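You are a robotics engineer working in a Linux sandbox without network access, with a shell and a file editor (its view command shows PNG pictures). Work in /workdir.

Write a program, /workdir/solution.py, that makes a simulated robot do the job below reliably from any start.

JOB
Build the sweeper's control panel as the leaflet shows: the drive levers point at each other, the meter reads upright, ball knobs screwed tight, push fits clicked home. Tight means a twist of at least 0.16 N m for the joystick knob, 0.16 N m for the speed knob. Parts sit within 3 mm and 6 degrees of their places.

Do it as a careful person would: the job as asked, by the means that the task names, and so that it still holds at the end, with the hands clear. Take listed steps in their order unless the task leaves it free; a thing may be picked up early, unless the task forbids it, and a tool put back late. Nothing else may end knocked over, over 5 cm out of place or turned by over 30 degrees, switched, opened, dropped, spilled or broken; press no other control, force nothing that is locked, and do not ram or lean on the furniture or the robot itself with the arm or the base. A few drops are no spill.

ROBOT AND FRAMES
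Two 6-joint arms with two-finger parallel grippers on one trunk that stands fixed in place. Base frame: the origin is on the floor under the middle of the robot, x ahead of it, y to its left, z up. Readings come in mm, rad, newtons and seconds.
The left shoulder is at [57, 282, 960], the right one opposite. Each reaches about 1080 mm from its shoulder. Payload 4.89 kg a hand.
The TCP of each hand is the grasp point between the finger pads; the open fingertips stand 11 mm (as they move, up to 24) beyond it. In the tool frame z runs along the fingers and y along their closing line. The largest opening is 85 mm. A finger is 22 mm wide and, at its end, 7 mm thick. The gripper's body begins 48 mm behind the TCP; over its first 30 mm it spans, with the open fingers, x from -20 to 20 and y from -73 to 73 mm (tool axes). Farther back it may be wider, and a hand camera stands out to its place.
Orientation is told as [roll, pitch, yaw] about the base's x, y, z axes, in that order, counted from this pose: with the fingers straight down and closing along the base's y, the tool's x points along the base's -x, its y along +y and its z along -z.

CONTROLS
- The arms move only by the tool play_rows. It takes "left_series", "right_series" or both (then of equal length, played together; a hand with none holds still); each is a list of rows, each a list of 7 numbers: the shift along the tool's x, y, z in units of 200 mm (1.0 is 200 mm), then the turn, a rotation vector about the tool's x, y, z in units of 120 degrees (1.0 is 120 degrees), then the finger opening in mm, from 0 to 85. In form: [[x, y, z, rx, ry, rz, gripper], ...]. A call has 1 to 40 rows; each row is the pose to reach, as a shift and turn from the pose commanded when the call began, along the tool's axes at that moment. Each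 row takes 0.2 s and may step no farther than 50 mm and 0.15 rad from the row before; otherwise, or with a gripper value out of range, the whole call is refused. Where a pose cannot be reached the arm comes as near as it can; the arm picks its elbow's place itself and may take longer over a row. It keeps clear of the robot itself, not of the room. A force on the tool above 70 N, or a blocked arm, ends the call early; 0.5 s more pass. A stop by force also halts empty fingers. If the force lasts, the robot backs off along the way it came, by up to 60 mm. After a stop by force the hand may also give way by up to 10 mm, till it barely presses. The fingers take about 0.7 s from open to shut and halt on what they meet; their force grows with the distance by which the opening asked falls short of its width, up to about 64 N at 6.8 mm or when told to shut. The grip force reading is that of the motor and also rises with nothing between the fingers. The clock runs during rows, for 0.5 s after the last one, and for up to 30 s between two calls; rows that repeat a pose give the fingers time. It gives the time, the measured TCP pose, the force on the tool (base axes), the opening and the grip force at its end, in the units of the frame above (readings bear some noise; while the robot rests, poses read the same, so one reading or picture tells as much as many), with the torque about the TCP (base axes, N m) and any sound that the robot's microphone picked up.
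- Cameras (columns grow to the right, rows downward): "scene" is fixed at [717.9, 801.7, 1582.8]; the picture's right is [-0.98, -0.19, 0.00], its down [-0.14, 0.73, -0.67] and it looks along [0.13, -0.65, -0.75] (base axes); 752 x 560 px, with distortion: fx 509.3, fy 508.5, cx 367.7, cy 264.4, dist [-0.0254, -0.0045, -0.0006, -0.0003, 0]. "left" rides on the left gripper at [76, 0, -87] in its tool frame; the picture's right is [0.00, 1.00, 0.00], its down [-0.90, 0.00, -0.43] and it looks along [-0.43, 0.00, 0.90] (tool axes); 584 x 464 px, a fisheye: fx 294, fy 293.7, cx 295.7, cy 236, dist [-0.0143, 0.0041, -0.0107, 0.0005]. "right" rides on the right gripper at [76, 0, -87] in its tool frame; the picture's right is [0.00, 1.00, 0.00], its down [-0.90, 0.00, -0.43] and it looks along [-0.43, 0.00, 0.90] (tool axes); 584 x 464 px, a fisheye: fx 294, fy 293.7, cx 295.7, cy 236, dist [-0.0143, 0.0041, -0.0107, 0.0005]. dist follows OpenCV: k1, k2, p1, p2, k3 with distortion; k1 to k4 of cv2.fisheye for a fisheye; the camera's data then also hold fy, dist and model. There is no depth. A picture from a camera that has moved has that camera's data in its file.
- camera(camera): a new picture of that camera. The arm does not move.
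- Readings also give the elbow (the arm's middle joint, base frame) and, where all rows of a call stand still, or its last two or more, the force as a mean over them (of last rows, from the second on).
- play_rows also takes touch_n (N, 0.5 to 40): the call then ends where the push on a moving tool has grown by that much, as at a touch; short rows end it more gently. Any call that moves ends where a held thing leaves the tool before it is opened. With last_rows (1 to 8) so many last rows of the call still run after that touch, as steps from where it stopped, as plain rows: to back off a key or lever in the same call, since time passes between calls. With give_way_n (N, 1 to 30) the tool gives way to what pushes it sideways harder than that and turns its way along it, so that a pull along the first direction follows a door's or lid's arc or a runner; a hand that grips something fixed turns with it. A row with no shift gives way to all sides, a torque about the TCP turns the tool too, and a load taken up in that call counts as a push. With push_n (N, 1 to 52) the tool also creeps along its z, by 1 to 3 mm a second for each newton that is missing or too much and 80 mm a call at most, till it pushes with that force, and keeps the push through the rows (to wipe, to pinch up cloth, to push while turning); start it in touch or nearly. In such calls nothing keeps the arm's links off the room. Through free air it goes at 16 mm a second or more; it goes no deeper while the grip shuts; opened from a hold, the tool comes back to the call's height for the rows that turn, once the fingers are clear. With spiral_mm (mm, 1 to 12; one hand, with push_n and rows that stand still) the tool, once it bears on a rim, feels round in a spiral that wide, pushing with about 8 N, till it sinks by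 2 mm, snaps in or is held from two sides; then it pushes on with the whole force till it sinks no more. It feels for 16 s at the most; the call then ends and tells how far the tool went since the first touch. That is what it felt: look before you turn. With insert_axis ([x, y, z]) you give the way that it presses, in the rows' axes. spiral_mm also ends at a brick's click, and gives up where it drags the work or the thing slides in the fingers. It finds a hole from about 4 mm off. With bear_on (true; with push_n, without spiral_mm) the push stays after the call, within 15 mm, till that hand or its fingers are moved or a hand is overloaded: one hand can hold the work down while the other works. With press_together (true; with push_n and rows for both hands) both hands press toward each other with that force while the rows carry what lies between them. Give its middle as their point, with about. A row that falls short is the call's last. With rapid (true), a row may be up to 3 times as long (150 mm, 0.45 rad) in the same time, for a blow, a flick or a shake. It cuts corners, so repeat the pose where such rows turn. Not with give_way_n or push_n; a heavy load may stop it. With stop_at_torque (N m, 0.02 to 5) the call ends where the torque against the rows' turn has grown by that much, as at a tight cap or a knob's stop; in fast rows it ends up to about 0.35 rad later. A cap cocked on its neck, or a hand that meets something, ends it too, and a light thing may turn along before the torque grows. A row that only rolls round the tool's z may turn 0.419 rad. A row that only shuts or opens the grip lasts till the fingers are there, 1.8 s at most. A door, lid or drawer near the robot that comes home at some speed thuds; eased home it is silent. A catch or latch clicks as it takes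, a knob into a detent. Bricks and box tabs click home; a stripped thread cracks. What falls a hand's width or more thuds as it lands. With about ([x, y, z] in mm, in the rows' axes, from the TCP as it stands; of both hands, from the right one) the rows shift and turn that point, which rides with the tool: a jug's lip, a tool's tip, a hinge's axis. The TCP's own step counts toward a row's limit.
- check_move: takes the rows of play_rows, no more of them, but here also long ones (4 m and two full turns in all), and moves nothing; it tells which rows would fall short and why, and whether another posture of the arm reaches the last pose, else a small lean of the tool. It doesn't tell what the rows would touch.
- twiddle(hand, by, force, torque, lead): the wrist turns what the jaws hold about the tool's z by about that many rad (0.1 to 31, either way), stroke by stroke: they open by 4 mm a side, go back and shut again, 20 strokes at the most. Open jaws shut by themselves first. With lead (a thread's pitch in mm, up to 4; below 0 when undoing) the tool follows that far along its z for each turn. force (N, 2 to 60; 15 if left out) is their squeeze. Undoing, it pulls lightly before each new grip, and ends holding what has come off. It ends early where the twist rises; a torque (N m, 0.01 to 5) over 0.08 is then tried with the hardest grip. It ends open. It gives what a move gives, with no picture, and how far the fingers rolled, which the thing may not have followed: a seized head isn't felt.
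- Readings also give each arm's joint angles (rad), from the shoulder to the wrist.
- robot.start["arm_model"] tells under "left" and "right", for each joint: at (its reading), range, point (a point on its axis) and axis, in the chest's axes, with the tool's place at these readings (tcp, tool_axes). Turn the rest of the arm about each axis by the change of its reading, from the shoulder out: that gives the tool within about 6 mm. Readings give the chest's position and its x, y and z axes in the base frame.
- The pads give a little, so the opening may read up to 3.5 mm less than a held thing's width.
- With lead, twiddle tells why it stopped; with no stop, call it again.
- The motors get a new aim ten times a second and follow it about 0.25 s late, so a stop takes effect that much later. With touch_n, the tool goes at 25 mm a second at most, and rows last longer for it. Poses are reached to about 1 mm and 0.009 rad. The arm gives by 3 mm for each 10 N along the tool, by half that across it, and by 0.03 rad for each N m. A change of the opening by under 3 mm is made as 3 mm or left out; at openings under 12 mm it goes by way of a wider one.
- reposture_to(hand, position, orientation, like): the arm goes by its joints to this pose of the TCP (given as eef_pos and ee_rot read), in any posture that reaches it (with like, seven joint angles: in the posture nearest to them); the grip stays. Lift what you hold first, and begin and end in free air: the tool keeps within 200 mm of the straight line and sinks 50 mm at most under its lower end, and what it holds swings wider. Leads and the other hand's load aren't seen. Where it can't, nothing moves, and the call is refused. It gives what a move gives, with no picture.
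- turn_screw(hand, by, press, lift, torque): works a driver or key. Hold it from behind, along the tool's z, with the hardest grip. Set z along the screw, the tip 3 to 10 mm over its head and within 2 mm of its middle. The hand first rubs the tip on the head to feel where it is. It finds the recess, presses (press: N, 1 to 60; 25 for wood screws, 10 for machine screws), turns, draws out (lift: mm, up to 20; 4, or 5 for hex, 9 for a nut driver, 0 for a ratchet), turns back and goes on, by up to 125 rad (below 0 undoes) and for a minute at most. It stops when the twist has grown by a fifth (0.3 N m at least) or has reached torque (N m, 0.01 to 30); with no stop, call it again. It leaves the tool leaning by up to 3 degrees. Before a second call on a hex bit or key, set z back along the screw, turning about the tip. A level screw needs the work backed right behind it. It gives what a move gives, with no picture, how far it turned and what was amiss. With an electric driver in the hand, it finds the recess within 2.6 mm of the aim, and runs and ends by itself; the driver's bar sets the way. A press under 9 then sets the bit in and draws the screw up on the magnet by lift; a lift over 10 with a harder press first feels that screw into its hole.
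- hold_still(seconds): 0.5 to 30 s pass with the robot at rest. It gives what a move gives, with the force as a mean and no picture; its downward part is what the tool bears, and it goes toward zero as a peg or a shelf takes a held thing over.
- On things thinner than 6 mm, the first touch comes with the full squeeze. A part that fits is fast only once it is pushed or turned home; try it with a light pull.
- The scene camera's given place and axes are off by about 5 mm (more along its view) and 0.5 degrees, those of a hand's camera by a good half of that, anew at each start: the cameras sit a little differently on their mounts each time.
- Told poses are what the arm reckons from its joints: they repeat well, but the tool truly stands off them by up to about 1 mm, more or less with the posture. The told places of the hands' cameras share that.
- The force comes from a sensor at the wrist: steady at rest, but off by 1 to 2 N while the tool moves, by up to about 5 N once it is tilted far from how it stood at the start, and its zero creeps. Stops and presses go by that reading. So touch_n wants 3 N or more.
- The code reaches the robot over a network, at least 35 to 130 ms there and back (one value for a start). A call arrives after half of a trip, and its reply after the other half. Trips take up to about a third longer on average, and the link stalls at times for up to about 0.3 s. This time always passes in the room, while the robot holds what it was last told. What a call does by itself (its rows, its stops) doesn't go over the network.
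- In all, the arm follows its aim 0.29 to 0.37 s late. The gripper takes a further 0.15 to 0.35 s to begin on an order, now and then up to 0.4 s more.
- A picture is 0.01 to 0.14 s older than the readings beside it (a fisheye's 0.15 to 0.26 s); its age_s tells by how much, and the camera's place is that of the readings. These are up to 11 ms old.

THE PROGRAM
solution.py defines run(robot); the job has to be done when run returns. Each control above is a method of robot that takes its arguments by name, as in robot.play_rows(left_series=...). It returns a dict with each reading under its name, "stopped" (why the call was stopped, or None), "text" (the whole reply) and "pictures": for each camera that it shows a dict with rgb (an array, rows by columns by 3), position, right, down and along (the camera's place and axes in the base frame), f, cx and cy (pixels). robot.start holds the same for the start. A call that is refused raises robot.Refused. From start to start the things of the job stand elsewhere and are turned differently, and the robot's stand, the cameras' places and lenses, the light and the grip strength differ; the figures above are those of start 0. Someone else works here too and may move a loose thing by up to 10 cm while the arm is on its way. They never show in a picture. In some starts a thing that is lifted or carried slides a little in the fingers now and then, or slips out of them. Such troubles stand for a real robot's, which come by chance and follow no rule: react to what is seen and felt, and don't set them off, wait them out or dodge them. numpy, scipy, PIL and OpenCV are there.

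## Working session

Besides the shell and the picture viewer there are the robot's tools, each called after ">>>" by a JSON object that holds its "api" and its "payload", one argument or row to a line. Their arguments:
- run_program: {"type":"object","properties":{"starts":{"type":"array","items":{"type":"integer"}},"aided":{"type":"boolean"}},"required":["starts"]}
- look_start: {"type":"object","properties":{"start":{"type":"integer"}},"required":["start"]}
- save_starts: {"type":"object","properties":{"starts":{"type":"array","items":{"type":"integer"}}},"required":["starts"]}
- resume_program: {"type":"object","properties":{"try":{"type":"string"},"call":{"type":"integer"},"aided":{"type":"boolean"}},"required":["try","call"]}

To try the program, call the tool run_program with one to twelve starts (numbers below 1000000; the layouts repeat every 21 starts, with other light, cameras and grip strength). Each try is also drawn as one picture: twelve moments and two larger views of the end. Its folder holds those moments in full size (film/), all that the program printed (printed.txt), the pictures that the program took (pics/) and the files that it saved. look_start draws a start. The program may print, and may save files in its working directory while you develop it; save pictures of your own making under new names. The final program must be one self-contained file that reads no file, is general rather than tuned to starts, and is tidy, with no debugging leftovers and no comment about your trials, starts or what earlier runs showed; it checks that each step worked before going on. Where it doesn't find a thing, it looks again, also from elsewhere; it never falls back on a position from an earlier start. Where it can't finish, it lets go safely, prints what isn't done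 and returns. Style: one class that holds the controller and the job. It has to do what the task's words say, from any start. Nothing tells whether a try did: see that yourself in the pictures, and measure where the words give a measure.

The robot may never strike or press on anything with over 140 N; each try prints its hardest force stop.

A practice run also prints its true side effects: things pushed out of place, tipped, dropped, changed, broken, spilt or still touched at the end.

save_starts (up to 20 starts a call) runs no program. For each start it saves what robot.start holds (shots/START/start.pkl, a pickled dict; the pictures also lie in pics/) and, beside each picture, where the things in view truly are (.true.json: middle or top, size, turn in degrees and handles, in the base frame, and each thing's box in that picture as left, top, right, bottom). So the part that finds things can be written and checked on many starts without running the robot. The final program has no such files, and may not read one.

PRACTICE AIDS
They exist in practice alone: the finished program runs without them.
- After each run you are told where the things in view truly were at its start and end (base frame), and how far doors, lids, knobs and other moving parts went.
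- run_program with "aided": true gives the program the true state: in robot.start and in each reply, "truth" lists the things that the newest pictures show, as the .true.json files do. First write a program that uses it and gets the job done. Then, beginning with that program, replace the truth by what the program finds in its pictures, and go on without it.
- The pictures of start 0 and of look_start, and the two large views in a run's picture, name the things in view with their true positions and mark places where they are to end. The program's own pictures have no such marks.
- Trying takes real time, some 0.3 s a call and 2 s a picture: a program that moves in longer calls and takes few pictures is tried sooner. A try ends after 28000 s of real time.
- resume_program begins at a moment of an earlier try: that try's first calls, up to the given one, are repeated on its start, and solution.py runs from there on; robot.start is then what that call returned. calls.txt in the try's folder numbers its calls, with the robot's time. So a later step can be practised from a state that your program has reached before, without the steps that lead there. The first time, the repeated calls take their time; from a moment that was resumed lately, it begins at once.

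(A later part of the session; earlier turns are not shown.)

```bash
cd /workdir/dev; cat src/45_finding.py src/47_searching.py; cat h_dev.py h_exp3.py h_res.py h_x.py h_drop.py
```

```text
def templates(body, yaw, step):
    """For each colour of a shape as seen from above a kernel that rewards it inside and blames it round about."""
    reach = step * np.ceil(np.hypot(*np.abs(body.points[:, :2]).max(0)) / step + 5)
    grid = flat_grid(0, (-reach, -reach), (reach + 1, reach + 1), step)
    local, eye = carry(upright(0, 0, 0, -yaw), grid), UP * 1e4
    near = ((local[..., :2] >= body.low[:2]) & (local[..., :2] <= body.high[:2])).all(-1)
    hit = np.full(near.shape, -1)
    hit[near] = first_hit(body, eye, unit(local[near] - eye))[0]
    kernels = {}
    for colour in set(body.colours[hit[hit >= 0]]) - set(UNSEEN):
        inside = (body.colours[hit] == colour).astype(np.uint8)
        if inside.sum() * step ** 2 > 60:
            around = cv2.dilate(inside, np.ones((9, 9), np.uint8)) - cv2.dilate(inside, np.ones((3, 3), np.uint8))
            kernels[colour] = (inside / inside.sum() - 0.7 * around / around.sum()).astype(np.float32)
    return kernels


def candidates(views, body, foot, level, yaws, low, high, count):
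    """The likeliest poses of an upright shape between two corners; level is the height of its outline."""
    step = 2.0
    grid = flat_grid(foot + level, low, high, step)
    pixels = [in_pixels(view, grid) for view in views]
    seen = [shown(view.blind, where) for view, where in zip(views, pixels)]
    maps = {colour: sum(sample(likeness(view, colour), where) * ok for view, where, ok in zip(views, pixels, seen))
            / (sum(seen) + 0.05).astype(np.float32) for colour in set(body.colours[:-1]) - set(UNSEEN)}
    scores = np.array([np.mean([cv2.filter2D(maps[colour], -1, kernel, borderType=cv2.BORDER_CONSTANT)
                                for colour, kernel in templates(body, yaw, step).items()], axis=0) for yaw in yaws])
    best, found = scores.max(0), []
    while len(found) < count and best.max() > 0.12:
        i, j = np.unravel_index(best.argmax(), best.shape)
        found.append(upright(*grid[i, j, :2], foot, yaws[scores[:, i, j].argmax()]))
        local = carry(inverse(found[-1]), grid)[..., :2]
        best[(np.abs(local) < np.minimum((body.high - body.low)[:2] / 2 + 6, 30)).all(-1)] = 0
    return found


def agreement(views, body, T, blinds=None):
    """How well a shape's colours match those of the pictures, from 0 to 1."""
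    totals = {}
    for view, blind in zip(views, blinds or [view.blind for view in views]):
        eye = carry(inverse(T), view.pose[:3, 3])
        rays = unit(body.samples - eye)
        hit, depth = first_hit(body, eye, rays)
        pixels = in_pixels(view, carry(T, body.samples))
        touched = eye + rays * np.minimum(depth, 1e4)[:, None]
        normals = body.planes[np.abs(touched @ body.planes[:, :3].T + body.planes[:, 3]).argmin(1), :3]
        ok = in_sight(view, body, T, blind, body.samples) & (
            lit(normals, unit(eye - body.middle), T[2, :3]) | (body.colours[hit] != "metal"))
        for colour in set(body.colours[hit[ok & (hit >= 0)]]) - set(UNSEEN):
            own = pixels[ok & (body.colours[hit] == colour)]
            totals.setdefault(colour, []).extend(sample(likeness(view, colour), own))
    means = [np.mean(values) for values in totals.values() if len(values) > 5]
    return float(np.mean(means)) if means else 0.0


def top_of(view, T, height, radius):
    """Points of a disc on a part's top, in its frame, and the pixels that show them."""
    points = flat_grid(height, (-radius, -radius), (radius, radius), 0.4).reshape(-1, 3)
    points = points[np.linalg.norm(points[:, :2], axis=1) < radius]
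    pixels = in_pixels(view, carry(T, points))
    seen = shown(view.blind, pixels)
    return points[seen, :2], pixels[seen]


def turned_to_slot(view, T):
    """The key switch's pose with x along its dark slot."""
    points, pixels = top_of(view, T, 31, 8)
    if len(points) < 1000:
        return T
    light = sample(view.rgb, pixels).mean(1)
    dark = np.clip(0.7 * np.median(light) - light, 1e-9, None)
    (a, b), (_, c) = np.cov(points.T, aweights=dark)
    return T @ upright(0, 0, 0, np.arctan2(2 * b, a - c) / 2)


def turned_to_mark(view, T):
    """The meter's pose with y toward its red mark."""
    points, pixels = top_of(view, T, 33.3, 27)
    red = points[sample(view.tint[..., 1], pixels) > 0.13] if len(points) else []
    if len(red) < 20:
        return T
    x, y = np.median(red, axis=0)
    return T @ upright(0, 0, 0, np.arctan2(-x, y))


# ---------------------------------------------------------------- finding things that have fallen

def standing_out(view, blind, boxes):
    """For each pixel how much it differs from the face of the box, or the bench, on which it lies; from 0 to 1."""
    faces, odd = np.zeros(blind.shape, np.uint8), np.zeros(blind.shape, np.float32)
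    for number, (body, T) in enumerate(boxes):
        for side, corners in enumerate((body.points, body.points[body.points[:, 2] == body.high[2]])):
            draw_hull(faces, view, carry(T, corners), 1 + 2 * number + side)
    for face in np.unique(faces):
        inside = cv2.erode((faces == face).astype(np.uint8), np.ones((5, 5), np.uint8)) > blind
        if inside.sum() > 100:
            off = view.tint - np.median(view.tint[inside], axis=0)
            for slack in (0.6, 0.3):
                weight = (inside * np.exp(-((off / (slack, 0.03, 0.03)) ** 2).sum(-1))).astype(np.float32)[..., None]
                total = cv2.blur(weight, (71, 71))[..., None] + 1e-6
                off = view.tint - cv2.blur(view.tint * weight, (71, 71)) / total
            odd[inside] = 1 - np.exp(-((off[inside] / (0.22, 0.02, 0.02)) ** 2).sum(-1))
    return odd


def evidence(view, blind, colours, boxes):
    """For each colour a map of how much each pixel speaks for it or against it; then the same under the boxes' tops."""
    odd, lid = standing_out(view, blind, boxes) if set(colours) & set(FAINT) else 1, np.zeros_like(blind)
    for body, T in boxes:
        draw_hull(lid, view, carry(T, body.points[body.points[:, 2] == body.high[2]]))
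    maps = [(likeness(view, colour) * (odd if colour in FAINT else 1) - 0.35) * (1 - blind) for colour in colours]
    maps = [cv2.GaussianBlur(one.astype(np.float32), (0, 0), 1.5) for one in maps]
    return maps + [one * (1 - lid) for one in maps]


def relief(boxes, holes=()):
    """A function that tells the height of the bench and of the boxes on it under points."""
    heights = np.full((2000, 1600), BENCH_Z, np.float32)
    for body, T in boxes:
        corners = carry(T, body.points)
        cv2.fillConvexPoly(heights, cv2.convexHull(np.int32(corners[:, :2] + (0, 1000))), corners[:, 2].max())
    for x, y, radius in holes:
        cv2.circle(heights, (round(x), round(y) + 1000), round(radius + 2), BENCH_Z, -1)
    return lambda points: sample(heights, np.round(points[..., :2]) + (0, 1000))


def rater(views, blinds, body, boxes, ground):
    """Functions that rate points, and poses of a shape, by the colours that the pictures show there."""
    skin, (height, width) = patches(body), blinds[0].shape
    colours, layer = np.unique(skin.colours, return_inverse=True)
    maps = [evidence(view, blind, colours, boxes) for view, blind in zip(views, blinds)]
    stacks = [np.vstack(some) for some in maps]

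    def rate_points(points):
        return sum(sample(np.max(some[:len(colours)], axis=0), in_pixels(view, points))
                   for view, some in zip(views, maps))

    def rate_poses(R, p, every=1):
        points, normals, total = skin.points[::every] @ R.transpose(0, 2, 1) + p[:, None], skin.normals[::every], 0
        first_row = (layer[::every] + len(colours) * (points[..., 2] < PANEL_Z - 9)) * height
        for view, stack in zip(views, stacks):
            sight = unit(((view.pose[:3, 3] - p)[:, None] @ R)[:, 0] - body.middle)
            facing = sight @ normals.T
            if "metal" in colours:
                facing *= np.where(skin.colours[::every] == "metal", 1.5 * lit(normals, sight, R[:, 2]), 1)
            pixels = in_pixels(view, points).clip(0, (width - 1, height - 1))
            pixels[..., 1] += first_row
            total = total + (sample(stack, pixels) * facing.clip(0)).mean(1)
        over = points[..., 2] - ground(points)
        return total - (over.min(1) - 3).clip(0) / (5 * body.size) - (-over - 2).clip(0, 10).mean(1) / 12

    return rate_points, rate_poses


def search(body, rate_points, rate_poses, ground, low, high, seed):
    """The likeliest poses of a shape that lies in any way between two corners, as a list for each likely spot.

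    Random poses are bettered by random changes, each on its own, and the worst are given up as this goes on.
    """
    chance, extent = np.random.default_rng(seed), body.high - body.low
    leeway = np.minimum(30 / np.sqrt(extent @ extent - extent ** 2), 0.45)

    def anywhere(number):
        return body.samples[chance.integers(len(body.samples), size=number), :, None]

    def best(score, count):
        """The best poses, but not too many from one spot."""
        order = np.argsort(-score)[:1500]
        middles = R[order] @ body.middle + p[order]
        near = np.tril(np.linalg.norm(middles[:, None] - middles, axis=2) < min(0.7 * body.size, 50))
        crowd = (0.5 * near.sum(1) + (near & (R[order, :, 2] @ R[order, :, 2].T > 0.85)).sum(1)) * 0.4 / count
        return order[np.argsort(crowd - score[order])[:count]]

    level, rises = flat_grid(0, low, high, 4.0).reshape(-1, 3), np.arange(4, min(body.size, 110), 6)
    grid = np.vstack([level + UP * (ground(level)[:, None] + rise) for rise in rises])
    weight = np.exp(rate_points(grid) / 0.25 - rises.repeat(len(level)) / 40)
    R = Rotation.from_quat(chance.normal(size=(10000, 4))).as_matrix()
    p = grid[chance.choice(len(grid), len(R), p=weight / weight.sum())] - (R @ anywhere(len(R)))[..., 0]
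    keep = best(rate_poses(R, p, 3), 200)
    for stride, left in zip(np.geomspace(1, 0.15, 36), np.geomspace(200, 14, 36).astype(int)):
        tries = 6 * (600 // len(keep))
        R, p, number = R[keep].repeat(tries, 0), p[keep].repeat(tries, 0), len(keep) * tries
        reach = stride * chance.lognormal(0, 0.8, (number, 1)) * (np.arange(number) % tries > 0)[:, None]
        spin = chance.normal(size=(number, 3)) * (chance.random((number, 3)) < 0.5) * reach * leeway
        spin[1::6] = np.eye(3)[chance.integers(3, size=number // 6)] * chance.uniform(-np.pi, np.pi, (number // 6, 1))
        shift = chance.normal(size=(number, 3)) * (chance.random((number, 3)) < 0.4) * reach * 7
        turned, pivot = R @ turn(spin), anywhere(number)
        R, p = turned, p + (R @ (pivot + shift[..., None]) - turned @ pivot)[..., 0]
        middles = (R @ body.middle + p)[:, :2]
        outside = np.abs(middles - middles.clip(low, high)).sum(1)
        score = (rate_poses(R, p, 1 + (stride > 0.4)) - outside / 100).reshape(-1, tries)
        winners = score.argmax(1) + tries * np.arange(len(score))
        R, p = R[winners], p[winners]
        keep = best(score.max(1), left)
    spots = []
    for T in map(frame, p[keep], R[keep]):
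        for poses in spots:
            if np.linalg.norm(carry(T, body.middle) - carry(poses[0], body.middle)) < min(0.7 * body.size, 50):
                poses += [T] * (len(poses) < 4 and all(unlike(body, T, other) for other in poses))
                break
        else:
            spots.append([T])
    return spots[:3]


def unlike(body, A, B):
    """Whether two poses of a shape differ in more than a turn that leaves it as it looks."""
    return (distance_to(body, carry(inverse(A) @ B, body.skin)).max() > 3.5
            or (A[:3, 2] @ B[:3, 2] < 0.5 and len(set(body.colours)) > 2))


def resting_near(point, lie, rate_poses, ground):
    """The likeliest pose of a shape that rests in this way near a point."""
    poses = np.array([upright(*(point[:2] + shift), ground(point[None])[0], yaw) @ lie
                      for shift in product(range(-6, 7, 3), repeat=2) for yaw in np.radians(np.arange(0, 360, 10))])
    return poses[rate_poses(poses[:, :3, :3], poses[:, :3, 3]).argmax()]


def turned_to_hole(views, kind, middle):
    """A ball knob's pose by the dark spot of its hole; where none shows, the knob rests on it."""
    height, radius = kind.level, kind.body.high[0]
    poses = [lying(down, kind.level * UP) for down in unit(np.random.default_rng(0).normal(size=(1500, 3)))]
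    poses = [shifted(T, middle - carry(T, height * UP)) for T in poses]
    circles = [ring(r, np.zeros(3), sides=10) for r in (1.5, radius / 2.6)]
    contrast, weight = np.zeros(len(poses)), np.full(len(poses), 0.3)
    for view in views:
        pixels = [in_pixels(view, [carry(T, circle) for T in poses]) for circle in circles]
        bore, rim = (sample(view.tint[..., 0], some) for some in pixels)
        facing = -np.array([T[:3, 2] for T in poses]) @ unit(view.pose[:3, 3] - middle)
        share = (facing - 0.25).clip(0) * shown(view.blind, pixels[1]).all(1)
        contrast, weight = contrast + share * (np.percentile(rim, 25, axis=1) - bore.mean(1)), weight + share
    found = poses[(contrast / weight).argmax()]
    return found if (contrast / weight).max() > 0.15 else upright(*(middle - height * UP))


import pickle, traceback, time
np.set_printoptions(precision=1,suppress=True,linewidth=200)
def show(T): return np.r_[T[:3,3],np.degrees(yaw_of(T)),tilt_of(T)].round(1)
def rel(A,B):
    D=inverse(A)@B; return np.r_[D[:3,3],np.degrees(rotvec_of(D))].round(1)
LOG=open('log.txt','w')
def log(*a):
    import re
    LOG.write(re.sub(r' +',' ',' '.join(map(str,a))).replace('[ ','[').replace('. ',' ').replace('.]',']')+'\n'); LOG.flush()
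class Capped(Exception): pass
class Dev(PanelBuilder):
    until=1e9
    def follow_rack(self,hand):
        r=super().follow_rack(hand); log(" rack",r,show(self.fixtures[hand][1])); self.mark("RACK"*r); return r
    tag=''; n=0; calls=0; loud=False; fits=[]; goal=None; marks=[]
    def mark(self,m): self.marks.append(m)
    def look(self,hand):
        if self.state['time']>self.until and not any(self.held.values()): raise Capped()
        cam=self.robot.camera; got={}
        class R:
            def camera(_,camera): got.update(cam(camera=camera)); return got
        real,self.robot=self.robot,R()
        try: v=super().look(hand)
        finally: self.robot=real
        self.n+=1; self.calls+=1; v.n=self.n; v.truth=self.truth=got.get('truth')
        pickle.dump(dict(truth=v.truth,hand=hand,tag=self.tag,raw=v.raw,told=v.told,dist=v.dist,focal=v.focal,centre=v.centre,tool=v.tool,width=self.width(hand),mount=self.mount[hand],white=self.white[hand],panel=self.panel[hand],
            fixtures={k:T for k,(_,T) in self.fixtures.items()},call=self.calls,parts=[(p.kind.name,self.pose_now(p),p.state) for p in self.parts]),open(f'v{self.n:03d}.pkl','wb'))
        return v
    def note(self,what,name,f,T0,more=''):
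        log(f' {what} v{self.n} d={rel(T0,f.pose)} n{f.seen} s {f.support:.2f}',f'a {f.agreement:.2f}' if hasattr(f,'agreement') else '',more)
        self.fits.append((what,name,self.n,f.pose,T0)); pickle.dump(self.fits,open('fits.pkl','wb'))
    def measure(self,hand,part,views,*a,**k):
        f=super().measure(hand,part,views,*a,**k); self.note('measure',part.kind.name,f,part.pose); return f
    def inspect(self,hand,part,view):
        f=super().inspect(hand,part,view); G=min(self.goals(hand,part.step or [q for q in LEAFLET if q.name==self.tag][0]),key=lambda g:gap(g.pose,f.pose)[1])
        self.note('after',part.kind.name,f,G.pose); return f
    def measure_in_hand(self,hand,views):
        T=self.pose_now(self.held[hand]); f=super().measure_in_hand(hand,views)
        if len(views)>1: self.mark('side')
        self.note('inhand',self.held[hand].kind.name,f,T,f'w {self.width(hand)} tilt {180-tilt_of(views[0].tool):.0f} views {len(views)}'+(' MOVED' if f.moved else '')); return f
    def attempt(self,action,*a):
        t=super().attempt(action,*a)
        if t is not None:
            log(' TROUBLE',action.__name__,repr(t))
            if not isinstance(t,Trouble): log(''.join(traceback.format_tb(t.__traceback__)[-4:])); self.mark('EXC')
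        return t
    def plan_for(self,part,step):
        t=time.process_time(); p=super().plan_for(part,step); self.goal=None; T=part.pose@p.hold.pose
        log(f' plan {p.hand} part {show(part.pose)} tool {T[:3,3]} z {T[:3,2]*10} w{p.hold.width} pt{p.hold.point} -> {"GOAL" if p.place.final else "via"} {show(p.place.pose)} depth {p.place.depth} cost {p.cost:.0f} cpu {time.process_time()-t:.1f}')
        if not p.place.final: self.mark('via')
        return p
    def find_lying(self,hand,views,part,step,point,reach):
        t=time.process_time(); f=super().find_lying(hand,views,part,step,point,reach)
        log(f' lying v{[v.n for v in views]} at {point} reach {reach:.0f}: {show(f.pose)} mid {carry(f.pose,part.kind.body.middle)} merit {f.merit:.2f} s {f.support:.2f} n{f.seen} cpu {time.process_time()-t:.0f}')
        self.fits.append(('lying',part.kind.name,[v.n for v in views],f.pose,(point,reach,step.name,part.slot))); pickle.dump(self.fits,open('fits.pkl','wb'))
        return f
    def seek(self,part,step):
        self.mark('seek'); self.goal=None; log(' seek',self.calls); super().seek(part,step); log(' found',show(part.pose))
    def measure_panel(self,hand,view,near):
        f=super().measure_panel(hand,view,near); P=self.panel[hand]; d=carry(inverse(P),carry(f.pose@inverse(P),near))-carry(inverse(P),near)
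        if np.abs(d).max()>1.2 or f.support<0.6: log(f' panel d={d} yaw {rel(P,f.pose)[5]} n{f.seen} s {f.support:.2f}')
        return f
    def insert(self,hand,spot):
        self.goal=spot.pose; return super().insert(hand,spot)
    def aim(self,hand,spot,doubtful):
        if self.drops.get(self.tag): self.drop=self.drops[self.tag].pop(0)
        return super().aim(hand,spot,doubtful)
    drops={}
    def push(self,hand,*a):
        self.peak=0; r=super().push(hand,*a); self.mark(f'p{self.peak:.0f}'); log(' push',a,round(self.peak)); return r
    def press_on(self,part):
        self.mark('T'); log(' thumb'); return super().press_on(part)
    drop=None
    def follow(self,hand,path,opening=None,rest=1):
        if self.drop is not None and self.held[hand] is not None:
            rows,last=[],self.tool(hand)
            for T in path: rows+=self.line(last,T,25.0); last=T
            k=int(self.drop*len(rows)); self.drop=None; first=max(k-2,0)
            if first: super().follow(hand,rows[:first],rest=0)
            self.open_from=k-first; self.mark('forced'); rows=rows[first:k+4]
            self.play(hand,self.line(self.tool(hand),rows[0],48.0)+rows[1:]+rows[-1:]*2)
        super().follow(hand,path,opening,rest)
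    open_from=None
    def call(self,control,**a):
        if self.open_from is not None:
            h='left' if 'left_series' in a else 'right'; self.opening[h]=min(85,self.width(h)+16+10*self.held[h].kind.soft)
            for row in a[h+'_series'][self.open_from:]: row[6]=self.opening[h]
            self.open_from=None
        r=super().call(control,**a); self.calls+=1
        extra=[l.split('; the commanded')[0].replace('the force on the tool changed by as much as was asked','touch').replace('it sank and bears again, or is held from two sides','sank').replace(' hand)',')').replace('tool went since the first touch','went').replace('stopped in row','row') for l in r['text'].splitlines() if not l.startswith(('left_','right_','chest','time')) and 'joints allow' not in l and 'stops so far' not in l]
        h=a.get('hand') or ('left' if 'left_series' in a else 'right'); opts=' '.join(f'{k[:5]}={v:.3g}' for k,v in a.items() if np.isscalar(v) and k!='hand')
        self.peak=max(getattr(self,'peak',0),self.force(h)[2])
        if 'spiral_mm' in a: self.mark('sp')
        for key,m in (('snap','!'),('thud','THUD'),('limit','70N'),('left the tool','DROP'),('crack','CRACK')):
            if key in ' '.join(extra): self.mark(m)
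        if extra or self.loud:
            where=rel(self.goal,self.pose_now(self.held[h])) if self.held[h] and self.goal is not None else self.tool(h)[:3,3]
            log(f' [{self.calls} {r["time"]:.0f}s] {control[:4]} {opts} {where} F {self.force(h)} w {self.width(h)} g {r[h+"_grip_force"]}',' | '.join(extra))
        return r
import re
CAP=1500; BRIEF=True
def setup(b,robot): pass
def run(robot):
    b=Dev(robot); out=[]; setup(b,robot)
    b.survey()
    for h in HANDS: log(h,show(b.panel[h]),b.mount[h])
    lost=[p.kind.name for p in b.parts if p.state=='lost']
    if lost: out.append('MISSING '+str(lost))
    for st in LEAFLET:
        b.tag=st.name; b.marks=[]; b.goal=None; log('==',st.name,b.calls,round(b.state['time']))
        b.until=b.state['time']+CAP
        try:
            t=b.attempt(b.do_step,st)
            if t is None and st.name in REVIEW_AFTER:
                log('== review'); b.mark('R'); t=b.attempt(b.review)
        except Capped: t='capped'
        if t: b.mark(f'<FAILED {t}>')
        m=''.join(b.marks)
        if not BRIEF or re.sub(r'[!pR0-9]|side','',m): out.append(st.kind.name+':'+m)
        if t: break
    b.until=1e9
    for h in HANDS:
        b.tag='end'; P=b.panel[h]; x,y=carry(P,(-SIDE[h]*230,-10,0))[:2]; b.attempt(b.take_turn,h); b.attempt(b.look_from,h,x-30,y*SIDE[h],1000); b.attempt(b.park,h)
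    log('##',' '.join(out)); print('done' if not t else 'STOPPED',' '.join(out))
import base64,zlib
STEP={s.name:s for s in LEAFLET}
def resumed(robot):
    S=pickle.loads(zlib.decompress(base64.b64decode(STATE)))
    if 'arm_model' not in robot.start: Dev.read_arm=lambda self,h: Record(**S['arms'][h])
    b=Dev(robot); b.mount,b.white,b.panel=S['mount'],S['white'],S['panel']
    b.fixtures={k:((KEY_BLOCK if k=='key' else RACKS[k].body),T) for k,T in S['fixtures'].items()}
    for (n,T,s),slot in zip(S['parts'],S['slots']):
        p=new_part(KINDS[n],slot,dict(lever='left',rest='left',bar='right').get(n)); p.pose,p.state=T,s; b.parts.append(p)
        if s=='fitted': p.step=min([q for q in LEAFLET if q.kind is p.kind],key=lambda q:gap(b.panel['left']@q.place,T)[0])
    b.opening={h:min(85,b.width(h)) for h in HANDS}; b.n=S['n']; b.calls=S['call']; b.tag=S['tag']
    return b
def steps(b,*names):
    for n in names:
        b.tag=n; b.marks=[]; b.goal=None; log('==',n,b.calls); t=b.attempt(b.do_step,STEP[n]); print(n,''.join(b.marks),t or '')
def tz(b,name):
    for t in b.truth or []:
        if t['name']==name: log('   TRUTH',name,t['centre'],t.get('foot_top_z'))

def run(robot):
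    b=resumed(robot); b.loud=True
    b.travel('right',shifted(b.tool('right'),UP*5))
    steps(b,'ignition key'); b.look('right'); tz(b,'ignition key'); tz(b,'key switch')
    key=[p for p in b.parts if p.kind.name=='key'][0]; b.sounds=''; b.press_on(key); b.look('right'); tz(b,'ignition key')

def setup(b,robot):
    rng=np.random.default_rng(int(abs(sum(robot.start['right_eef_pos']))*10)+SALT)
    w=np.array([WEIGHT.get(s.kind.name,1.0) for s in LEAFLET])
    b.drops={LEAFLET[i].name:[rng.random()**1.2] for i in rng.choice(len(LEAFLET),NDROP,replace=False,p=w/w.sum())}
    log('drops',b.drops)
SALT=1; NDROP=4; WEIGHT=dict(rest=1.5,speed=0.7,joystick=0.7,seal=0.4,key=1.5,bar=0.7,lever=0.8,boot=0.7)
```

```bash
cd /workdir/dev; cat src/40_pictures.py; cat dv.py t53.py mkstate.py lg.sh
```

```text
# ---------------------------------------------------------------- pictures

def in_pixels(view, points):
    """Projects points of the base frame through the fisheye lens."""
    c = (np.asarray(points, float) - view.pose[:3, 3]) @ view.pose[:3, :3]
    radial = np.hypot(c[..., 0], c[..., 1]) + 1e-9
    angle = np.minimum(np.arctan2(radial, c[..., 2]), 1.35)
    a2, k = angle * angle, view.dist
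    scale = angle * (1 + a2 * (k[0] + a2 * (k[1] + a2 * (k[2] + a2 * k[3])))) / radial
    return c[..., :2] * scale[..., None] * view.focal + view.centre


def sample(image, pixels):
    """The image's values at these pixels, in their arrangement."""
    flat = np.asarray(pixels, np.float32).reshape(-1, 2)
    grid = np.resize(flat, (len(flat) // 512 + 1, 512, 2))
    values = cv2.remap(image, grid, None, cv2.INTER_LINEAR).reshape(-1, *image.shape[2:])
    return values[:len(flat)].reshape(*np.shape(pixels)[:-1], *image.shape[2:])


def draw_hull(mask, view, points, value=1):
    """Marks where a convex body lies in a picture."""
    corners = points[cv2.convexHull(in_pixels(view, points).astype(np.float32), returnPoints=False).ravel()]
    between = corners[:, None] + (np.roll(corners, -1, 0) - corners)[:, None] * np.linspace(0, 0.8, 5)[:, None]
    cv2.fillPoly(mask, [np.round(in_pixels(view, between).reshape(-1, 2) * 8).astype(np.int32)], value, shift=3)


def hidden_by(view, things, counts=lambda piece, T: True):
    """The picture's blind places: its rim, the gripper and what counts of these (shape, pose) pairs."""
    mask = np.zeros(view.blind.shape, np.uint8)
    for body, T in things:
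        for piece in body.solids:
            points = carry(T, piece.points)
            if unit(points.mean(0) - view.pose[:3, 3]) @ view.pose[:3, 2] > 0.3 and counts(piece, T):
                draw_hull(mask, view, points)
    return np.maximum(view.blind, cv2.dilate(mask, np.ones((5, 5), np.uint8)))


def shown(blind, pixels):
    return sample(1.0 - blind.astype(np.float32), pixels) > 0.99


def tints(rgb):
    """Log brightness, red over green and green over blue of white-balanced colours."""
    total = rgb.sum(-1)
    return np.stack([np.log(total / 3 + 0.03), (rgb[..., 0] - rgb[..., 1]) / (total + 0.2),
                     (rgb[..., 1] - rgb[..., 2]) / (total + 0.2)], -1)


def make_view(picture, tool, opening, mount, white):
    """A picture with its camera's corrected pose, its blind places and its balanced colours."""
    told = frame(picture["position"], np.column_stack([picture["right"], picture["down"], picture["along"]]))
    view = Record(told=told, pose=told @ mount_error(mount), tool=tool, dist=picture["dist"], raw=picture["rgb"],
                  focal=np.array([picture["f"], picture["fy"]]), centre=np.array([picture["cx"], picture["cy"]]))
    rows, columns = np.indices(view.raw.shape[:2])
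    blind = (np.hypot(columns - view.centre[0], rows - view.centre[1]) > 0.985 * view.focal[0]).astype(np.uint8)
    blind[:3], blind[-3:], blind[:, :3], blind[:, -3:] = 1, 1, 1, 1
    for hull in gripper_hulls(opening):
        draw_hull(blind, view, carry(tool, hull))
    view.blind = cv2.dilate(blind, np.ones((7, 7), np.uint8))
    balance(view, white)
    return view


def mount_error(mount):
    return frame(mount[:3], turn(mount[3:] / 200))


def balance(view, white):
    view.rgb = (view.raw / white).astype(np.float32)
    view.tint = tints(cv2.GaussianBlur(view.rgb, (0, 0), 0.9))
    view.likeness = {}


def unlikeness(tint, colour):
    """How far tints lie outside a colour's range, in units of its slack."""
    low, high, slack = COLOURS[colour]
    return np.linalg.norm((tint - np.clip(tint, low, high)) / slack, axis=-1)


def likeness(view, colour):
    if colour not in view.likeness:
        view.likeness[colour] = (1 / (1 + unlikeness(view.tint, colour) ** 2)).astype(np.float32)
    return view.likeness[colour]


def in_sight(view, body, T, blind, points):
    """Which points of a shape no other thing hides."""
    keep = shown(blind, in_pixels(view, carry(T, points))) & (points[:, 2] > body.floor)
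    for box, X in body.boxes:
        eye = carry(inverse(X), view.pose[:3, 3])
        rays = carry(inverse(X) @ T, points) - eye
        keep &= first_hit(box, eye, unit(rays))[1] > np.linalg.norm(rays, axis=1) - 1
    return keep


def outline(view, body, T, blind, spacing=3.0):
    """Points on the edges of a shape that the camera sees between two colours, in the shape's frame."""
    eye = carry(inverse(T), view.pose[:3, 3])
    normals, (one, other) = body.planes[:, :3], body.sides.T
    facing = normals @ eye + body.planes[:, 3] > 0
    matt = (body.colours[:-1] != "metal").repeat(body.faces)
    showing = facing & (matt | lit(normals, unit(eye - body.middle), T[2, :3]))
    rim = facing[one] != facing[other]
    edges = np.flatnonzero((showing[one] != showing[other]) & (rim | ((normals[one] * normals[other]).sum(1) < 0.5)))
    start, span = body.ends[edges, 0], body.ends[edges, 1] - body.ends[edges, 0]
    pixel = np.linalg.norm(start + span / 2 - eye, axis=1) / view.focal[0]
    sight = unit(start + span / 2 - eye)
    length = np.cumsum(np.linalg.norm(np.cross(span, sight), axis=1) / pixel)
    marks = np.arange(spacing / 2, length[-1] if len(edges) else 0, spacing)
    index = np.searchsorted(length, marks)
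    before = np.r_[0, length][index]
    points = start[index] + span[index] * ((marks - before) / (length[index] - before))[:, None]
    keep = in_sight(view, body, T, blind, points) if len(points) else []
    points, index = points[keep], index[keep]
    sides = body.sides[edges[index]]
    front, back = normals[np.where(showing[sides[:, :1]], sides, sides[:, ::-1]).T]
    out = unit(np.cross(span[index], points - eye))
    out *= np.sign((out * (back - front * (front * back).sum(1, keepdims=True))).sum(1))[:, None]
    nudge, depth = out * pixel[index, None], np.linalg.norm(points - eye, axis=1)
    colour = body.colours[body.owner[edges[index]]]
    inner, inner_depth = first_hit(body, eye, unit(points - 0.8 * nudge - eye))
    outer, outer_depth = first_hit(body, eye, unit(points + 1.5 * nudge - eye))
    keep = (body.colours[inner] == colour) & ~np.isin(colour, UNSEEN) & np.where(
        rim[edges[index]], (body.colours[outer] != colour) & (outer_depth > depth - 3), inner_depth > depth - 3)
    return Record(points=points[keep], along=unit(span[index][keep]), out=out[keep], colour=colour[keep])


def edge_normals(view, edge, T):
    at = in_pixels(view, carry(T, edge.points))
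    along = unit(in_pixels(view, carry(T, edge.points + 0.3 * edge.along)) - at)
    normal = along[:, ::-1] * [1, -1]
    normal *= np.sign((normal * (in_pixels(view, carry(T, edge.points + 0.3 * edge.out)) - at)).sum(1))[:, None]
    return at, along, normal


def find_edges(view, edge, T, reach):
    """Looks across an outline for the edge where its colour ends; gives pixels, normals and which were found."""
    at, along, normal = edge_normals(view, edge, T)
    steps = np.arange(-reach - 2.5, reach + 2.6, 0.5)
    across = at[:, None] + steps[:, None] * normal[:, None]
    profile = sum(sample(view.rgb, across + k * along[:, None]) for k in (-1.2, 0, 1.2)) / 3
    smooth = gaussian_filter1d(profile, 1.5, axis=1)
    strength = np.linalg.norm(gaussian_filter1d(profile, 1.5, axis=1, order=1), axis=2)
    tint, away = tints(smooth), np.zeros(strength.shape)
    for colour in set(edge.colour):
        away[edge.colour == colour] = unlikeness(tint[edge.colour == colour], colour)
    inside, outside = away[:, :-8], away[:, 8:]
    before, here, after = strength[:, 3:-5], strength[:, 4:-4], strength[:, 5:-3]
    steps = steps[4:-4]
    merit = (np.minimum(here / smooth.mean(2)[:, 4:-4].clip(0.15), 0.25) * np.clip(outside - inside + 0.15, 0, 1)
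             / (1 + 0.25 * inside ** 2) / (1 + (steps / (reach + 1)) ** 2) * (here >= before) * (here > after))
    pick = np.arange(len(at)), merit.argmax(1)
    curve = np.minimum(before[pick] - 2 * here[pick] + after[pick], -1e-9)
    offset = steps[pick[1]] + np.clip(0.25 * (before[pick] - after[pick]) / curve, -0.5, 0.5)
    return at + offset[:, None] * normal, normal, merit[pick] > 0.006


def nudged(T, change, pivot):
    """A pose after a shift (mm) and a turn (degrees) about a pivot, both along the base's axes."""
    R = turn(np.radians(change[3:]))
    return frame(pivot + change[:3] + R @ (T[:3, 3] - pivot), R @ T[:3, :3])


def fit_edges(views, body, arrange, count, reaches, blinds, spacing):
    """Finds the values for which a shape's outline lies on the pictures' edges.

    arrange(values) gives the shape's pose and sets the views' poses; each value's standard deviation is 1. The
    result tells the pose, how many outline points are in view and what share of them lie on an edge.
    """
    values = np.zeros(count)
    result = Record(pose=arrange(values), values=values, seen=0, support=0.0)
    for reach in reaches:
        edges = [outline(view, body, result.pose, blind, spacing) for view, blind in zip(views, blinds)]
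        found = [(view, edge.points, *find_edges(view, edge, result.pose, reach))
                 for view, edge in zip(views, edges) if len(edge.points)]
        if not found:
            break

        def misfit(trial):
            T = arrange(trial)
            return np.concatenate([((in_pixels(view, carry(T, points[ok])) - target[ok]) * normal[ok]).sum(1)
                                   for view, points, target, normal, ok in found])

        error = misfit(values)
        slope = np.column_stack([(misfit(values + d) - error) * 100 for d in np.eye(count) / 100])
        for width in (reach, reach / 2, reach / 3, 0.7):
            weight = 0.4 / (1 + (error / width) ** 2) ** 2
            spread = np.linalg.inv(slope.T @ (slope * weight[:, None]) + np.eye(count))
            values = values - spread @ (slope.T @ (weight * error) + values)
            error = misfit(values)
        seen = sum(len(edge.points) for edge in edges)
        result = Record(pose=arrange(values), values=values, seen=seen,
                        support=np.exp(-0.5 * (error / 0.9) ** 2).sum() / seen)
    return result


def fit_pose(views, body, T, freedom, reaches=(6, 3, 2), blinds=None, pivot=None, spacing=3.0):
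    """Moves a shape from T onto its edges; the columns of freedom are the likely changes (see nudged)."""
    pivot = carry(T, body.middle) if pivot is None else pivot
    return fit_edges(views, body, lambda values: nudged(T, freedom @ values, pivot), freedom.shape[1], reaches,
                     blinds or [view.blind for view in views], spacing)


def fit_mount(views, T):
    """Finds the panel's pose, and with it how the camera truly sits on the hand."""
    def arrange(values):
        for view in views:
            view.pose = view.told @ mount_error(2 * values[3:])
        return nudged(T, freedoms(10, 10, yaw=3) @ values[:3], T[:3, 3])

    blinds = [hidden_by(view, [(PANEL_STEMS, T)]) for view in views]
    fit = fit_edges(views, PANEL_TOP, arrange, 9, (10, 6, 3, 2), blinds, 5.0)
    return fit, 2 * fit.values[3:]


def freedoms(x=0, y=0, z=0, tip=0, yaw=0):
    spread = np.diag([x, y, z, tip, tip, yaw]).astype(float)
    return spread[:, spread.any(0)]


# ---------------------------------------------------------------- finding things that stand as supplied

def flat_grid(z, low, high, step):
    """Points of a level plane between two corners; rows span along y."""
    x, y = np.meshgrid(np.arange(low[0], high[0], step), np.arange(low[1], high[1], step), indexing="ij")
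    return np.stack([x, y, np.full(x.shape, z)], -1)


def spot_panel(view):
    """The panel's rough pose, from the pattern of its dark holes."""
    step = 2.5
    grid = flat_grid(PANEL_Z, (450, -500), (1200, 500), step)
    pixels = in_pixels(view, grid)
    seen, light = shown(view.blind, pixels).astype(np.float32), sample(view.tint[..., 0], pixels)
    wide, narrow = (cv2.GaussianBlur(light * seen, (0, 0), size / step)
                    / (cv2.GaussianBlur(seen, (0, 0), size / step) + 1e-3) for size in (18, 5))
    spots, best = np.clip(wide - narrow, -0.3, 0.3) * seen, (-np.inf, None)
    for yaw in np.radians(np.arange(-135, -45, 1.0)):
        holes = carry(upright(0, 0, 0, yaw), [(x, y, 0) for x, y, _ in HOLES])[:, :2] / step
        score = sum(np.roll(spots, -np.round(hole).astype(int), (0, 1)) for hole in holes)
        if score.max() > best[0]:
            best = score.max(), upright(*grid.reshape(-1, 3)[score.argmax()], yaw)
    return best[1]


def panel_colour(view, T):
    """The colour that the grey panel has in a picture."""
    pixels = in_pixels(view, carry(T, flat_grid(0, (-270, -110), (270, 110), 8).reshape(-1, 3)))
    return np.median(sample(view.raw, pixels)[shown(view.blind, pixels)], axis=0)


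import sys,pickle,glob,time; sys.path.insert(0,'/workdir')
exec(''.join(open(f).read() for f in sorted(glob.glob('/workdir/dev/src/*.py'))))
from geo0 import save,load,loadpng,rays
np.set_printoptions(precision=2,suppress=True,linewidth=200)
BA=np.array([[-0.24,0.14,1.26,-0.16,0.06,-0.46],[-0.9,-0.19,1.73,0.35,-0.01,-0.34]])
_st=pickle.load(open('/workdir/shots/0/start.pkl','rb'))
def told(p): return frame(p['position'],np.column_stack([p['right'],p['down'],p['along']]))
MOUNT=inverse(PanelBuilder(Record(start=_st)).tool('left'))@told(_st['pictures']['left'])
def V0(n,run='005_start0',w=85):
    f=glob.glob(f'/workdir/runs/{run}/{n:03d}_*.pkl')[0]; p=load(f); r='right' in f
    return make_view(p,told(p)@inverse(MOUNT),w,BA[int(r)],np.array([150,145,143.]) if r else np.array([125,120,118.]))
def draw(view,body,T,size=300,blind=None,half=None,reach=2):
    c=in_pixels(view,carry(T,body.middle)); px=in_pixels(view,carry(T,body.points))
    h=half or max(np.abs(px-c).max()*1.15,15); k=size/(2*h)
    M=np.array([[-k,0,k*c[0]+size/2],[0,-k,k*c[1]+size/2]])
    im=cv2.warpAffine((255*np.clip(view.rgb*.6,0,1)**.6).astype(np.uint8),M,(size,size),flags=cv2.INTER_CUBIC)
    e=outline(view,body,T,view.blind if blind is None else blind)
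    if len(e.points):
        t,n,ok=find_edges(view,e,T,reach)
        for q,o in zip(in_pixels(view,carry(T,e.points)),ok): cv2.circle(im,tuple(np.round((M@[*q,1])*4).astype(int)),4,(0,255,0) if o else (255,0,255),-1,shift=2)
    return im
def sheet(ims,cols=6,f='/tmp/m.png'):
    ims=list(ims)
    while len(ims)%cols: ims.append(ims[0]*0)
    save(f,np.vstack([np.hstack(ims[i:i+cols]) for i in range(0,len(ims),cols)]))
def show(T): return np.r_[T[:3,3],np.degrees(yaw_of(T)),tilt_of(T)].round(2)
def label(im,t): cv2.putText(im,t,(3,15),0,.5,(255,255,0),1); return im

def sidev(v,T,x0,x1,z0,z1,k=4,step=10,gain=1.0):
    u,z=np.meshgrid(np.arange(x0,x1,1/k),np.arange(z1,z0,-1/k))
    im=(255*np.clip(sample(v.rgb,in_pixels(v,carry(T,np.stack([u,0*u,z],-1))))*gain,0,1)**.5).astype(np.uint8)
    im=np.ascontiguousarray(im)
    for a in range(int(np.ceil(x0/step))*step,int(x1),step):
        for b in range(int(np.ceil(z0/step))*step,int(z1),step):
            cv2.drawMarker(im,(int((a-x0)*k),int((z1-b)*k)),(255,0,0) if a%50==0 and b%50==0 else (0,255,255),0,5 if a%50==0 and b%50==0 else 2)
    return im

_D={}
def D8(n):
    if n not in _D:
        d=pickle.load(open(f'/workdir/runs/008_start{n}/data.pkl','rb')); c=pickle.load(open('/workdir/dev/cal008.pkl','rb'))[n]
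        vs=[make_view(v['pic'],v['tool'],85,c[v['hand']][0],c[v['hand']][1]) for v in d['views']]
        tr={}
        for v in d['views']:
            for t in v['truth']: tr[(t['name'],round(t['centre'][0]/8),round(t['centre'][1]/8))]=t
        T=[]
        for t in tr.values():
            if not any(o['name']==t['name'] and np.hypot(*np.subtract(o['centre'],t['centre'])[:2])<10 for o in T): T.append(t)
        _D[n]=Record(views=vs,truth=T,panel={h:c[h][2] for h in HANDS},start=d['start'])
    return _D[n]
NAMES={'light switch':'light','battery meter':'meter','horn button':'horn','key switch':'lock','power outlet':'outlet','ignition key':'key','outlet cover':'cover','joystick boot':'boot','lever seal':'seal','speed knob':'speed','joystick knob':'joystick','brake handle':'brake','broom knob':'broom','drive lever':'lever','hand rest':'rest','grab bar':'bar'}
def true_pose(t):
    k=NAMES.get(t['name']); T=upright(*t['centre'][:2],t['foot_top_z'][0],np.radians(t['yaw']))
    if k=='lever': T=T@frame((-60,0,0.3),turn([0,np.radians(2),0]))
    return k,T
def refine_shape(make,p0,obs,iters=5,names=None,sig=3.0):
    """obs: list of [views,T,freedom,blinds]"""
    p=np.array(p0,float)
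    for it in range(iters):
        body=make(*p); alts=[make(*(p+d)) for d in np.eye(len(p))*0.3]
        H=np.eye(len(p))/sig**2; g=(p-np.array(p0))/sig**2; sup=[]
        for o in obs:
            vs,T,fr,bl=o
            f=fit_pose(vs,body,T,fr,(4,2) if it else (8,4,2),bl); o[1]=T=f.pose; sup.append(f.support)
            if f.support<0.3: continue
            Js,Jp,E=[],[],[]
            for v,b in zip(vs,bl or [v.blind for v in vs]):
                e=outline(v,body,T,b,1.5)
                if len(e.points)<5: continue
                tg,nm,ok=find_edges(v,e,T,3); at=in_pixels(v,carry(T,e.points))
                err=((at-tg)*nm).sum(1); J=np.zeros((len(at),len(p)))
                for j,a in enumerate(alts):
                    e2=outline(v,a,T,b,0.5)
                    if len(e2.points)==0: continue
                    a2,_,n2=edge_normals(v,e2,T); dd=np.linalg.norm(at[:,None]-a2[None],axis=2)+3*(1-nm@n2.T)+9*(e.colour[:,None]!=e2.colour[None]); i=dd.argmin(1)
                    ok&=dd.min(1)<1.8; J[:,j]=((a2[i]-at)*n2[i]).sum(1)/0.3
                piv=carry(T,body.middle)
                Q=np.column_stack([((in_pixels(v,carry(nudged(T,c*0.01,piv),e.points))-at)*nm).sum(1)*100 for c in fr.T])
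                Js.append(J[ok]);Jp.append(Q[ok]);E.append(err[ok])
            if not Js: continue
            J,Q,E=np.vstack(Js),np.vstack(Jp),np.concatenate(E); w=0.2/(1+(E/1.2)**2)**2
            A=np.linalg.inv(Q.T@(Q*w[:,None])+np.eye(Q.shape[1])); B=J.T@(Q*w[:,None])
            H+=J.T@(J*w[:,None])-B@A@B.T; g+=J.T@(w*E)-B@A@(Q.T@(w*E))
        p=p-np.clip(np.linalg.solve(H,g),-3,3)
    print('  support',np.round(np.percentile(sup,[10,50]),2),len(sup),'p',p.round(1).tolist(),'sd',np.sqrt(np.diag(np.linalg.inv(H))).round(1).tolist(),flush=True)
    return p

def top(v,T,c,z,half=30,k=5,gain=.6,step=10):
    u,w=np.meshgrid(np.arange(-half,half,1/k),np.arange(half,-half,-1/k))
    im=np.ascontiguousarray((255*np.clip(sample(v.rgb,in_pixels(v,carry(T,np.stack([u+c[0],w+c[1],0*u+z],-1))))*gain,0,1)**.8).astype(np.uint8))
    for a in range(-half,half,step):
        for b in range(-half,half,step): cv2.drawMarker(im,(int((a+half)*k),int((half-b)*k)),(255,0,0) if a==b==0 else (0,255,255),0,3)
    return im

def VV(run,n):
    d=pickle.load(open(f'/workdir/runs/{run}/v{n:03d}.pkl','rb')); T=d['told']
    v=make_view(dict(position=T[:3,3],right=T[:3,0],down=T[:3,1],along=T[:3,2],dist=d['dist'],rgb=d['raw'],f=d['focal'][0],fy=d['focal'][1],cx=d['centre'][0],cy=d['centre'][1]),d['tool'],d['width'],d['mount'],d['white'])
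    v.d=d; v.panel=d['panel']; v.parts=d['parts']; v.hand=d['hand']; v.tag=d['tag']; return v
def crop(v,p,half=60,size=360,gain=.6):
    c=in_pixels(v,p); k=size/(2*half); M=np.array([[-k,0,k*c[0]+size/2],[0,-k,k*c[1]+size/2]])
    return cv2.warpAffine((255*np.clip(v.rgb*gain,0,1)**.6).astype(np.uint8),M,(size,size),flags=cv2.INTER_CUBIC)
def FITS(run): return pickle.load(open(f'/workdir/runs/{run}/fits.pkl','rb'))

def rel(A,B):
    D=inverse(A)@B; return np.r_[D[:3,3],np.degrees(rotvec_of(D))].round(1)

ST=_st
def rebuild(run,n):
    """builder in the state of view n"""
    d=pickle.load(open(f'/workdir/runs/{run}/v{n:03d}.pkl','rb')); b=PanelBuilder(Record(start=ST))
    b.panel={h:d['panel'] for h in HANDS}
    b.fixtures={k:((KEY_BLOCK if k=='key' else RACKS[k].body),T) for k,T in d['fixtures'].items()}
    for k,X,s in d['parts']:
        b.parts.append(new_part(KINDS[k],X)); b.parts[-1].state=s if s!='held' else 'lost'
    b.d=d; return b
from dv import *
run='025_start101'; ims=[]
for f in FITS(run):
    if f[0]=='lying' and len(f[2])==4:
        m=carry(f[3],UP*12.5)
        for n in f[2]:
            v=VV(run,n); c=in_pixels(v,m); k=160/70
            M=np.array([[-k,0,k*c[0]+80],[0,-k,k*c[1]+80]])
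            ims.append(label(cv2.warpAffine(v.raw,M,(160,160),flags=cv2.INTER_CUBIC),str(n)))
sheet(ims,8)
import sys,pickle,base64,zlib
exec(open('/workdir/dev/dv.py').read())
run,n=sys.argv[1],int(sys.argv[2])
L=lambda k: pickle.load(open(f'/workdir/runs/{run}/v{k:03d}.pkl','rb'))
S=dict(mount={},white={},panel={})
for k in range(1,n+1):
    d=L(k)
    if d['tag']!='':
        for key in ('mount','white','panel'): S[key][d['hand']]=d[key]
        S.setdefault('slots',[T for _,T,_ in d['parts']])
S.update(parts=d['parts'],fixtures=d['fixtures'],arms={h:vars(a) for h,a in PanelBuilder(Record(start=ST)).arms.items()},n=n,call=d['call'],tag=d['tag'])
open('/workdir/dev/h_state.py','w').write('STATE=%r\n'%base64.b64encode(zlib.compress(pickle.dumps(S))).decode())
print('call',d['call'],d['tag'],d['hand'],[(nm,s) for nm,T,s in d['parts'] if s not in('ready','fitted')])
#!/bin/bash
# lg.sh run 'step name'
awk -v s="== $2" 'index($0,"== ")==1{p=(index($0,s)==1)} p' /workdir/runs/$1/log.txt | sed -e 's/row [0-9]* (\(left\|right\)): //; s/the \(left\|right\) went/went/' | cut -c1-${3:-170}
```

>>> {"api": "resume_program", "payload": {
  "try": "025_start101",
  "call": 135,
  "aided": true
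}}

```text
start 101: the program ran to its end; ended at 322 s after 31 calls; force stops 0; side effects: none; picture: runs/026_start101/film.png
truly, at the start (base frame, mm): control panel middle [811.0, 7.0, 819.0], turned -88.0 degrees; drive lever middle [889.0, 456.0, 835.0], turned -72.0 degrees; lever seal middle [758.0, 465.0, 755.0], turned -108.0 degrees; drive lever middle [946.0, 475.0, 835.0], turned -72.0 degrees; lever seal middle [774.0, 366.0, 755.0], turned -77.0 degrees; joystick boot middle [819.0, -503.0, 769.0], turned -87.0 degrees; grab bar middle [1073.0, -205.0, 822.0], turned -85.0 degrees; grab bar middle [1004.0, -211.0, 822.0], turned -85.0 degrees; hand rest middle [1006.0, 483.0, 812.0], turned -72.0 degrees; battery meter middle [664.0, 513.0, 767.0], turned -73.0 degrees; light switch middle [658.0, 363.0, 768.0], turned -101.0 degrees; horn button middle [657.0, -316.0, 766.0], turned -92.0 degrees; key switch middle [659.0, -436.0, 766.0], turned -97.0 degrees; ignition key middle [716.0, -503.0, 775.0], turned -68.0 degrees; power outlet middle [777.0, -370.0, 765.0], turned -82.0 degrees; outlet cover middle [791.0, -425.0, 760.0], turned -96.0 degrees
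truly, at the end (base frame, mm): control panel middle [811.0, 7.0, 819.0], turned -88.0 degrees; drive lever middle [889.0, 456.0, 835.0], turned -72.0 degrees; lever seal middle [758.0, 465.0, 755.0], turned -108.0 degrees; drive lever middle [946.0, 475.0, 835.0], turned -72.0 degrees; lever seal middle [774.0, 366.0, 755.0], turned -77.0 degrees; joystick boot middle [819.0, -503.0, 769.0], turned -87.0 degrees; grab bar middle [1073.0, -205.0, 822.0], turned -85.0 degrees; grab bar middle [1004.0, -211.0, 822.0], turned -85.0 degrees; hand rest middle [1006.0, 483.0, 812.0], turned -72.0 degrees; battery meter middle [878.0, 250.0, 783.0], turned -88.0 degrees; light switch middle [798.0, 252.0, 786.0], turned -88.0 degrees; horn button middle [770.0, -29.0, 789.0], turned -75.0 degrees; key switch middle [768.0, 41.0, 784.0], turned -89.0 degrees; ignition key middle [768.0, 41.0, 805.0], turned -88.0 degrees; power outlet middle [766.0, 111.0, 784.0], turned -51.0 degrees; outlet cover middle [791.0, -425.0, 760.0], turned -96.0 degrees
ignition key !p0
```

```bash
cd /workdir; cat runs/026_start101/log.txt | cut -c1-220; dev/lg.sh 025_start101 'ignition key' 220
```

```text
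 [136 265s] play [714.3 -504 839.4] F [-0.6 -0.4 0.2] w 23.2 g 0.0 
== ignition key 136
 plan right part [715.8 -504.6 754 -70.8 1.3] tool [714.9 -504.4 797.8] z [0.2 -0.1 -10 ] w7.6 pt(0, 0, 31) -> GOAL [767.8 40.1 784 -88.2 0 ] depth 15 cost 7 cpu 0.1
 [137 267s] play [714.4 -504.2 834.1] F [0.3 -0.2 0.7] w 23.2 g 0.1 
 measure v28 d=[0.4 0.4 -0 0.4 -0.4 0.2] n45 s 0.89 a 1.00 
 [139 268s] play [714.4 -504.2 834.2] F [0.5 -0.7 0.3] w 23.2 g 0.1 
 [140 271s] play touch=8 [713.6 -504.2 798.3] F [0.3 -0.5 1 ] w 23.2 g 0.0 
 [141 272s] play [715.5 -504.7 797.3] F [-0.3 -0.4 0.3] w 23.2 g 0.1 
 [142 273s] play [715.3 -504.5 797.3] F [0 -0.1 0.3] w 23.2 g 0.2 
 [143 275s] play [715.4 -504.5 797.4] F [-0.2 0.1 0.5] w 8.0 g 45.6 
 [144 277s] play touch=20 [714.9 -504.4 823.2] F [0.2 -0.3 0.1] w 8.0 g 45.3 
 [145 285s] play [768 39.9 852.7] F [0.3 -0.2 0.8] w 8.0 g 45.4 
 inhand v29 d=[-0.4 0.2 -0.2 0 0 0 ] n9 s 0.88 w 8.0 tilt 0 views 1
 [147 287s] play [0 -0.5 20.9 0 -0.2 0.1] F [-0.4 0 0.9] w 8.0 g 45.1 
 [148 288s] play touch=5 [0.1 -0 2 -0.2 0.2 -0 ] F [1 -0.2 -3.3] w 8.0 g 45.5 row 6 (right): touch
 [149 290s] play touch=8 [0.2 -0 0.9 -0.2 0.2 0.1] F [-1.9 -1.3 5.1] w 8.0 g 45.7 heard: snap
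 push (46, 1.0) 0
 [150 292s] play [768 39 828.5] F [0.2 0 1.3] w 16.7 g 0.0 
 [151 294s] play touch=12 [767.7 39.1 861.7] F [0.7 -0.1 -0.4] w 16.7 g 0.0 
 TRUTH ignition key [768.0, 41.0, 806.0] [785.0, 827.0]
 TRUTH key switch [768.0, 41.0, 784.0] [768.0, 800.0]
 thumb
 [153 299s] play [537.3 -519.1 1049.5] F [0.2 -0.2 0.3] w 84.7 g 0.2 
 [154 303s] play [768.9 39.4 870 ] F [-0.2 0.1 0.2] w 85.1 g 0.1 
 [155 305s] play [768.9 39.9 870.2] F [-0.3 0.1 0.2] w 0.0 g 33.2 
 [156 307s] play touch=4 [768.4 40.6 850 ] F [-0.4 0.6 0.6] w 0.0 g 33.5 row 7 (left): touch
 [157 309s] play [768.5 40.6 849.8] F [-3.6 2.4 16.4] w 0.0 g 35.6 
 [158 310s] play [768.6 40.6 849.8] F [-4.9 2.6 22.4] w 0.0 g 36.4 
 [159 312s] play [768.8 40.6 849.8] F [-6.4 3.2 29.7] w 0.0 g 36.6 
 [160 314s] play [769.1 40.8 849.7] F [-7.5 4 35.3] w 0.0 g 35.9 
 [161 315s] play [769.5 40.7 849.7] F [-8.9 4.6 42.9] w 0.0 g 35.9 
 [162 317s] play [769.4 40.6 849.7] F [-9.4 6.5 48.3] w 0.0 g 36.3 
 [163 318s] play [769.7 40.6 849.8] F [-9.7 5.2 55.2] w 0.0 g 35.6 
 [164 320s] play [769.7 40.4 850 ] F [-0.9 -0.9 0.5] w 0.0 g 35.8 
 push (52, 8.0) 55
 [165 322s] play touch=12 [768.7 39.8 874.9] F [-0.7 0.5 -0.9] w 0.0 g 33.5 
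 TRUTH ignition key [768.0, 41.0, 805.0] [784.0, 826.0]
== ignition key 132 257
 plan right part [715.8 -504.6 754 -70.8 1.3] tool [714.9 -504.4 797.8] z [0.2 -0.1 -10 ] w7.6 pt(0, 0, 31) -> GOAL [767.8 40.1 784 -88.2 0 ] depth 15 cost 7 cpu 0.1
 measure v27 d=[0.9 0.6 -0 0.6 -0.3 0.3] n45 s 0.86 a 1.00 
 inhand v28 d=[-0.2 -0.1 -0.1 0 0 -0.1] n8 s 0.80 w 8.0 tilt 1 views 1
 [145 286s] play touch=5 [0.7 -0.2 4 0 0.2 0.2] F [1.1 -0.4 -1.4] w 8.0 g 45.8 touch
 [146 287s] play touch=8 [0.5 -0.2 2.9 -0.1 -0.1 0.1] F [0.2 -0.4 -3.4] w 8.0 g 46.4 heard: snap | touch
 push (46, 1.0) 0
```

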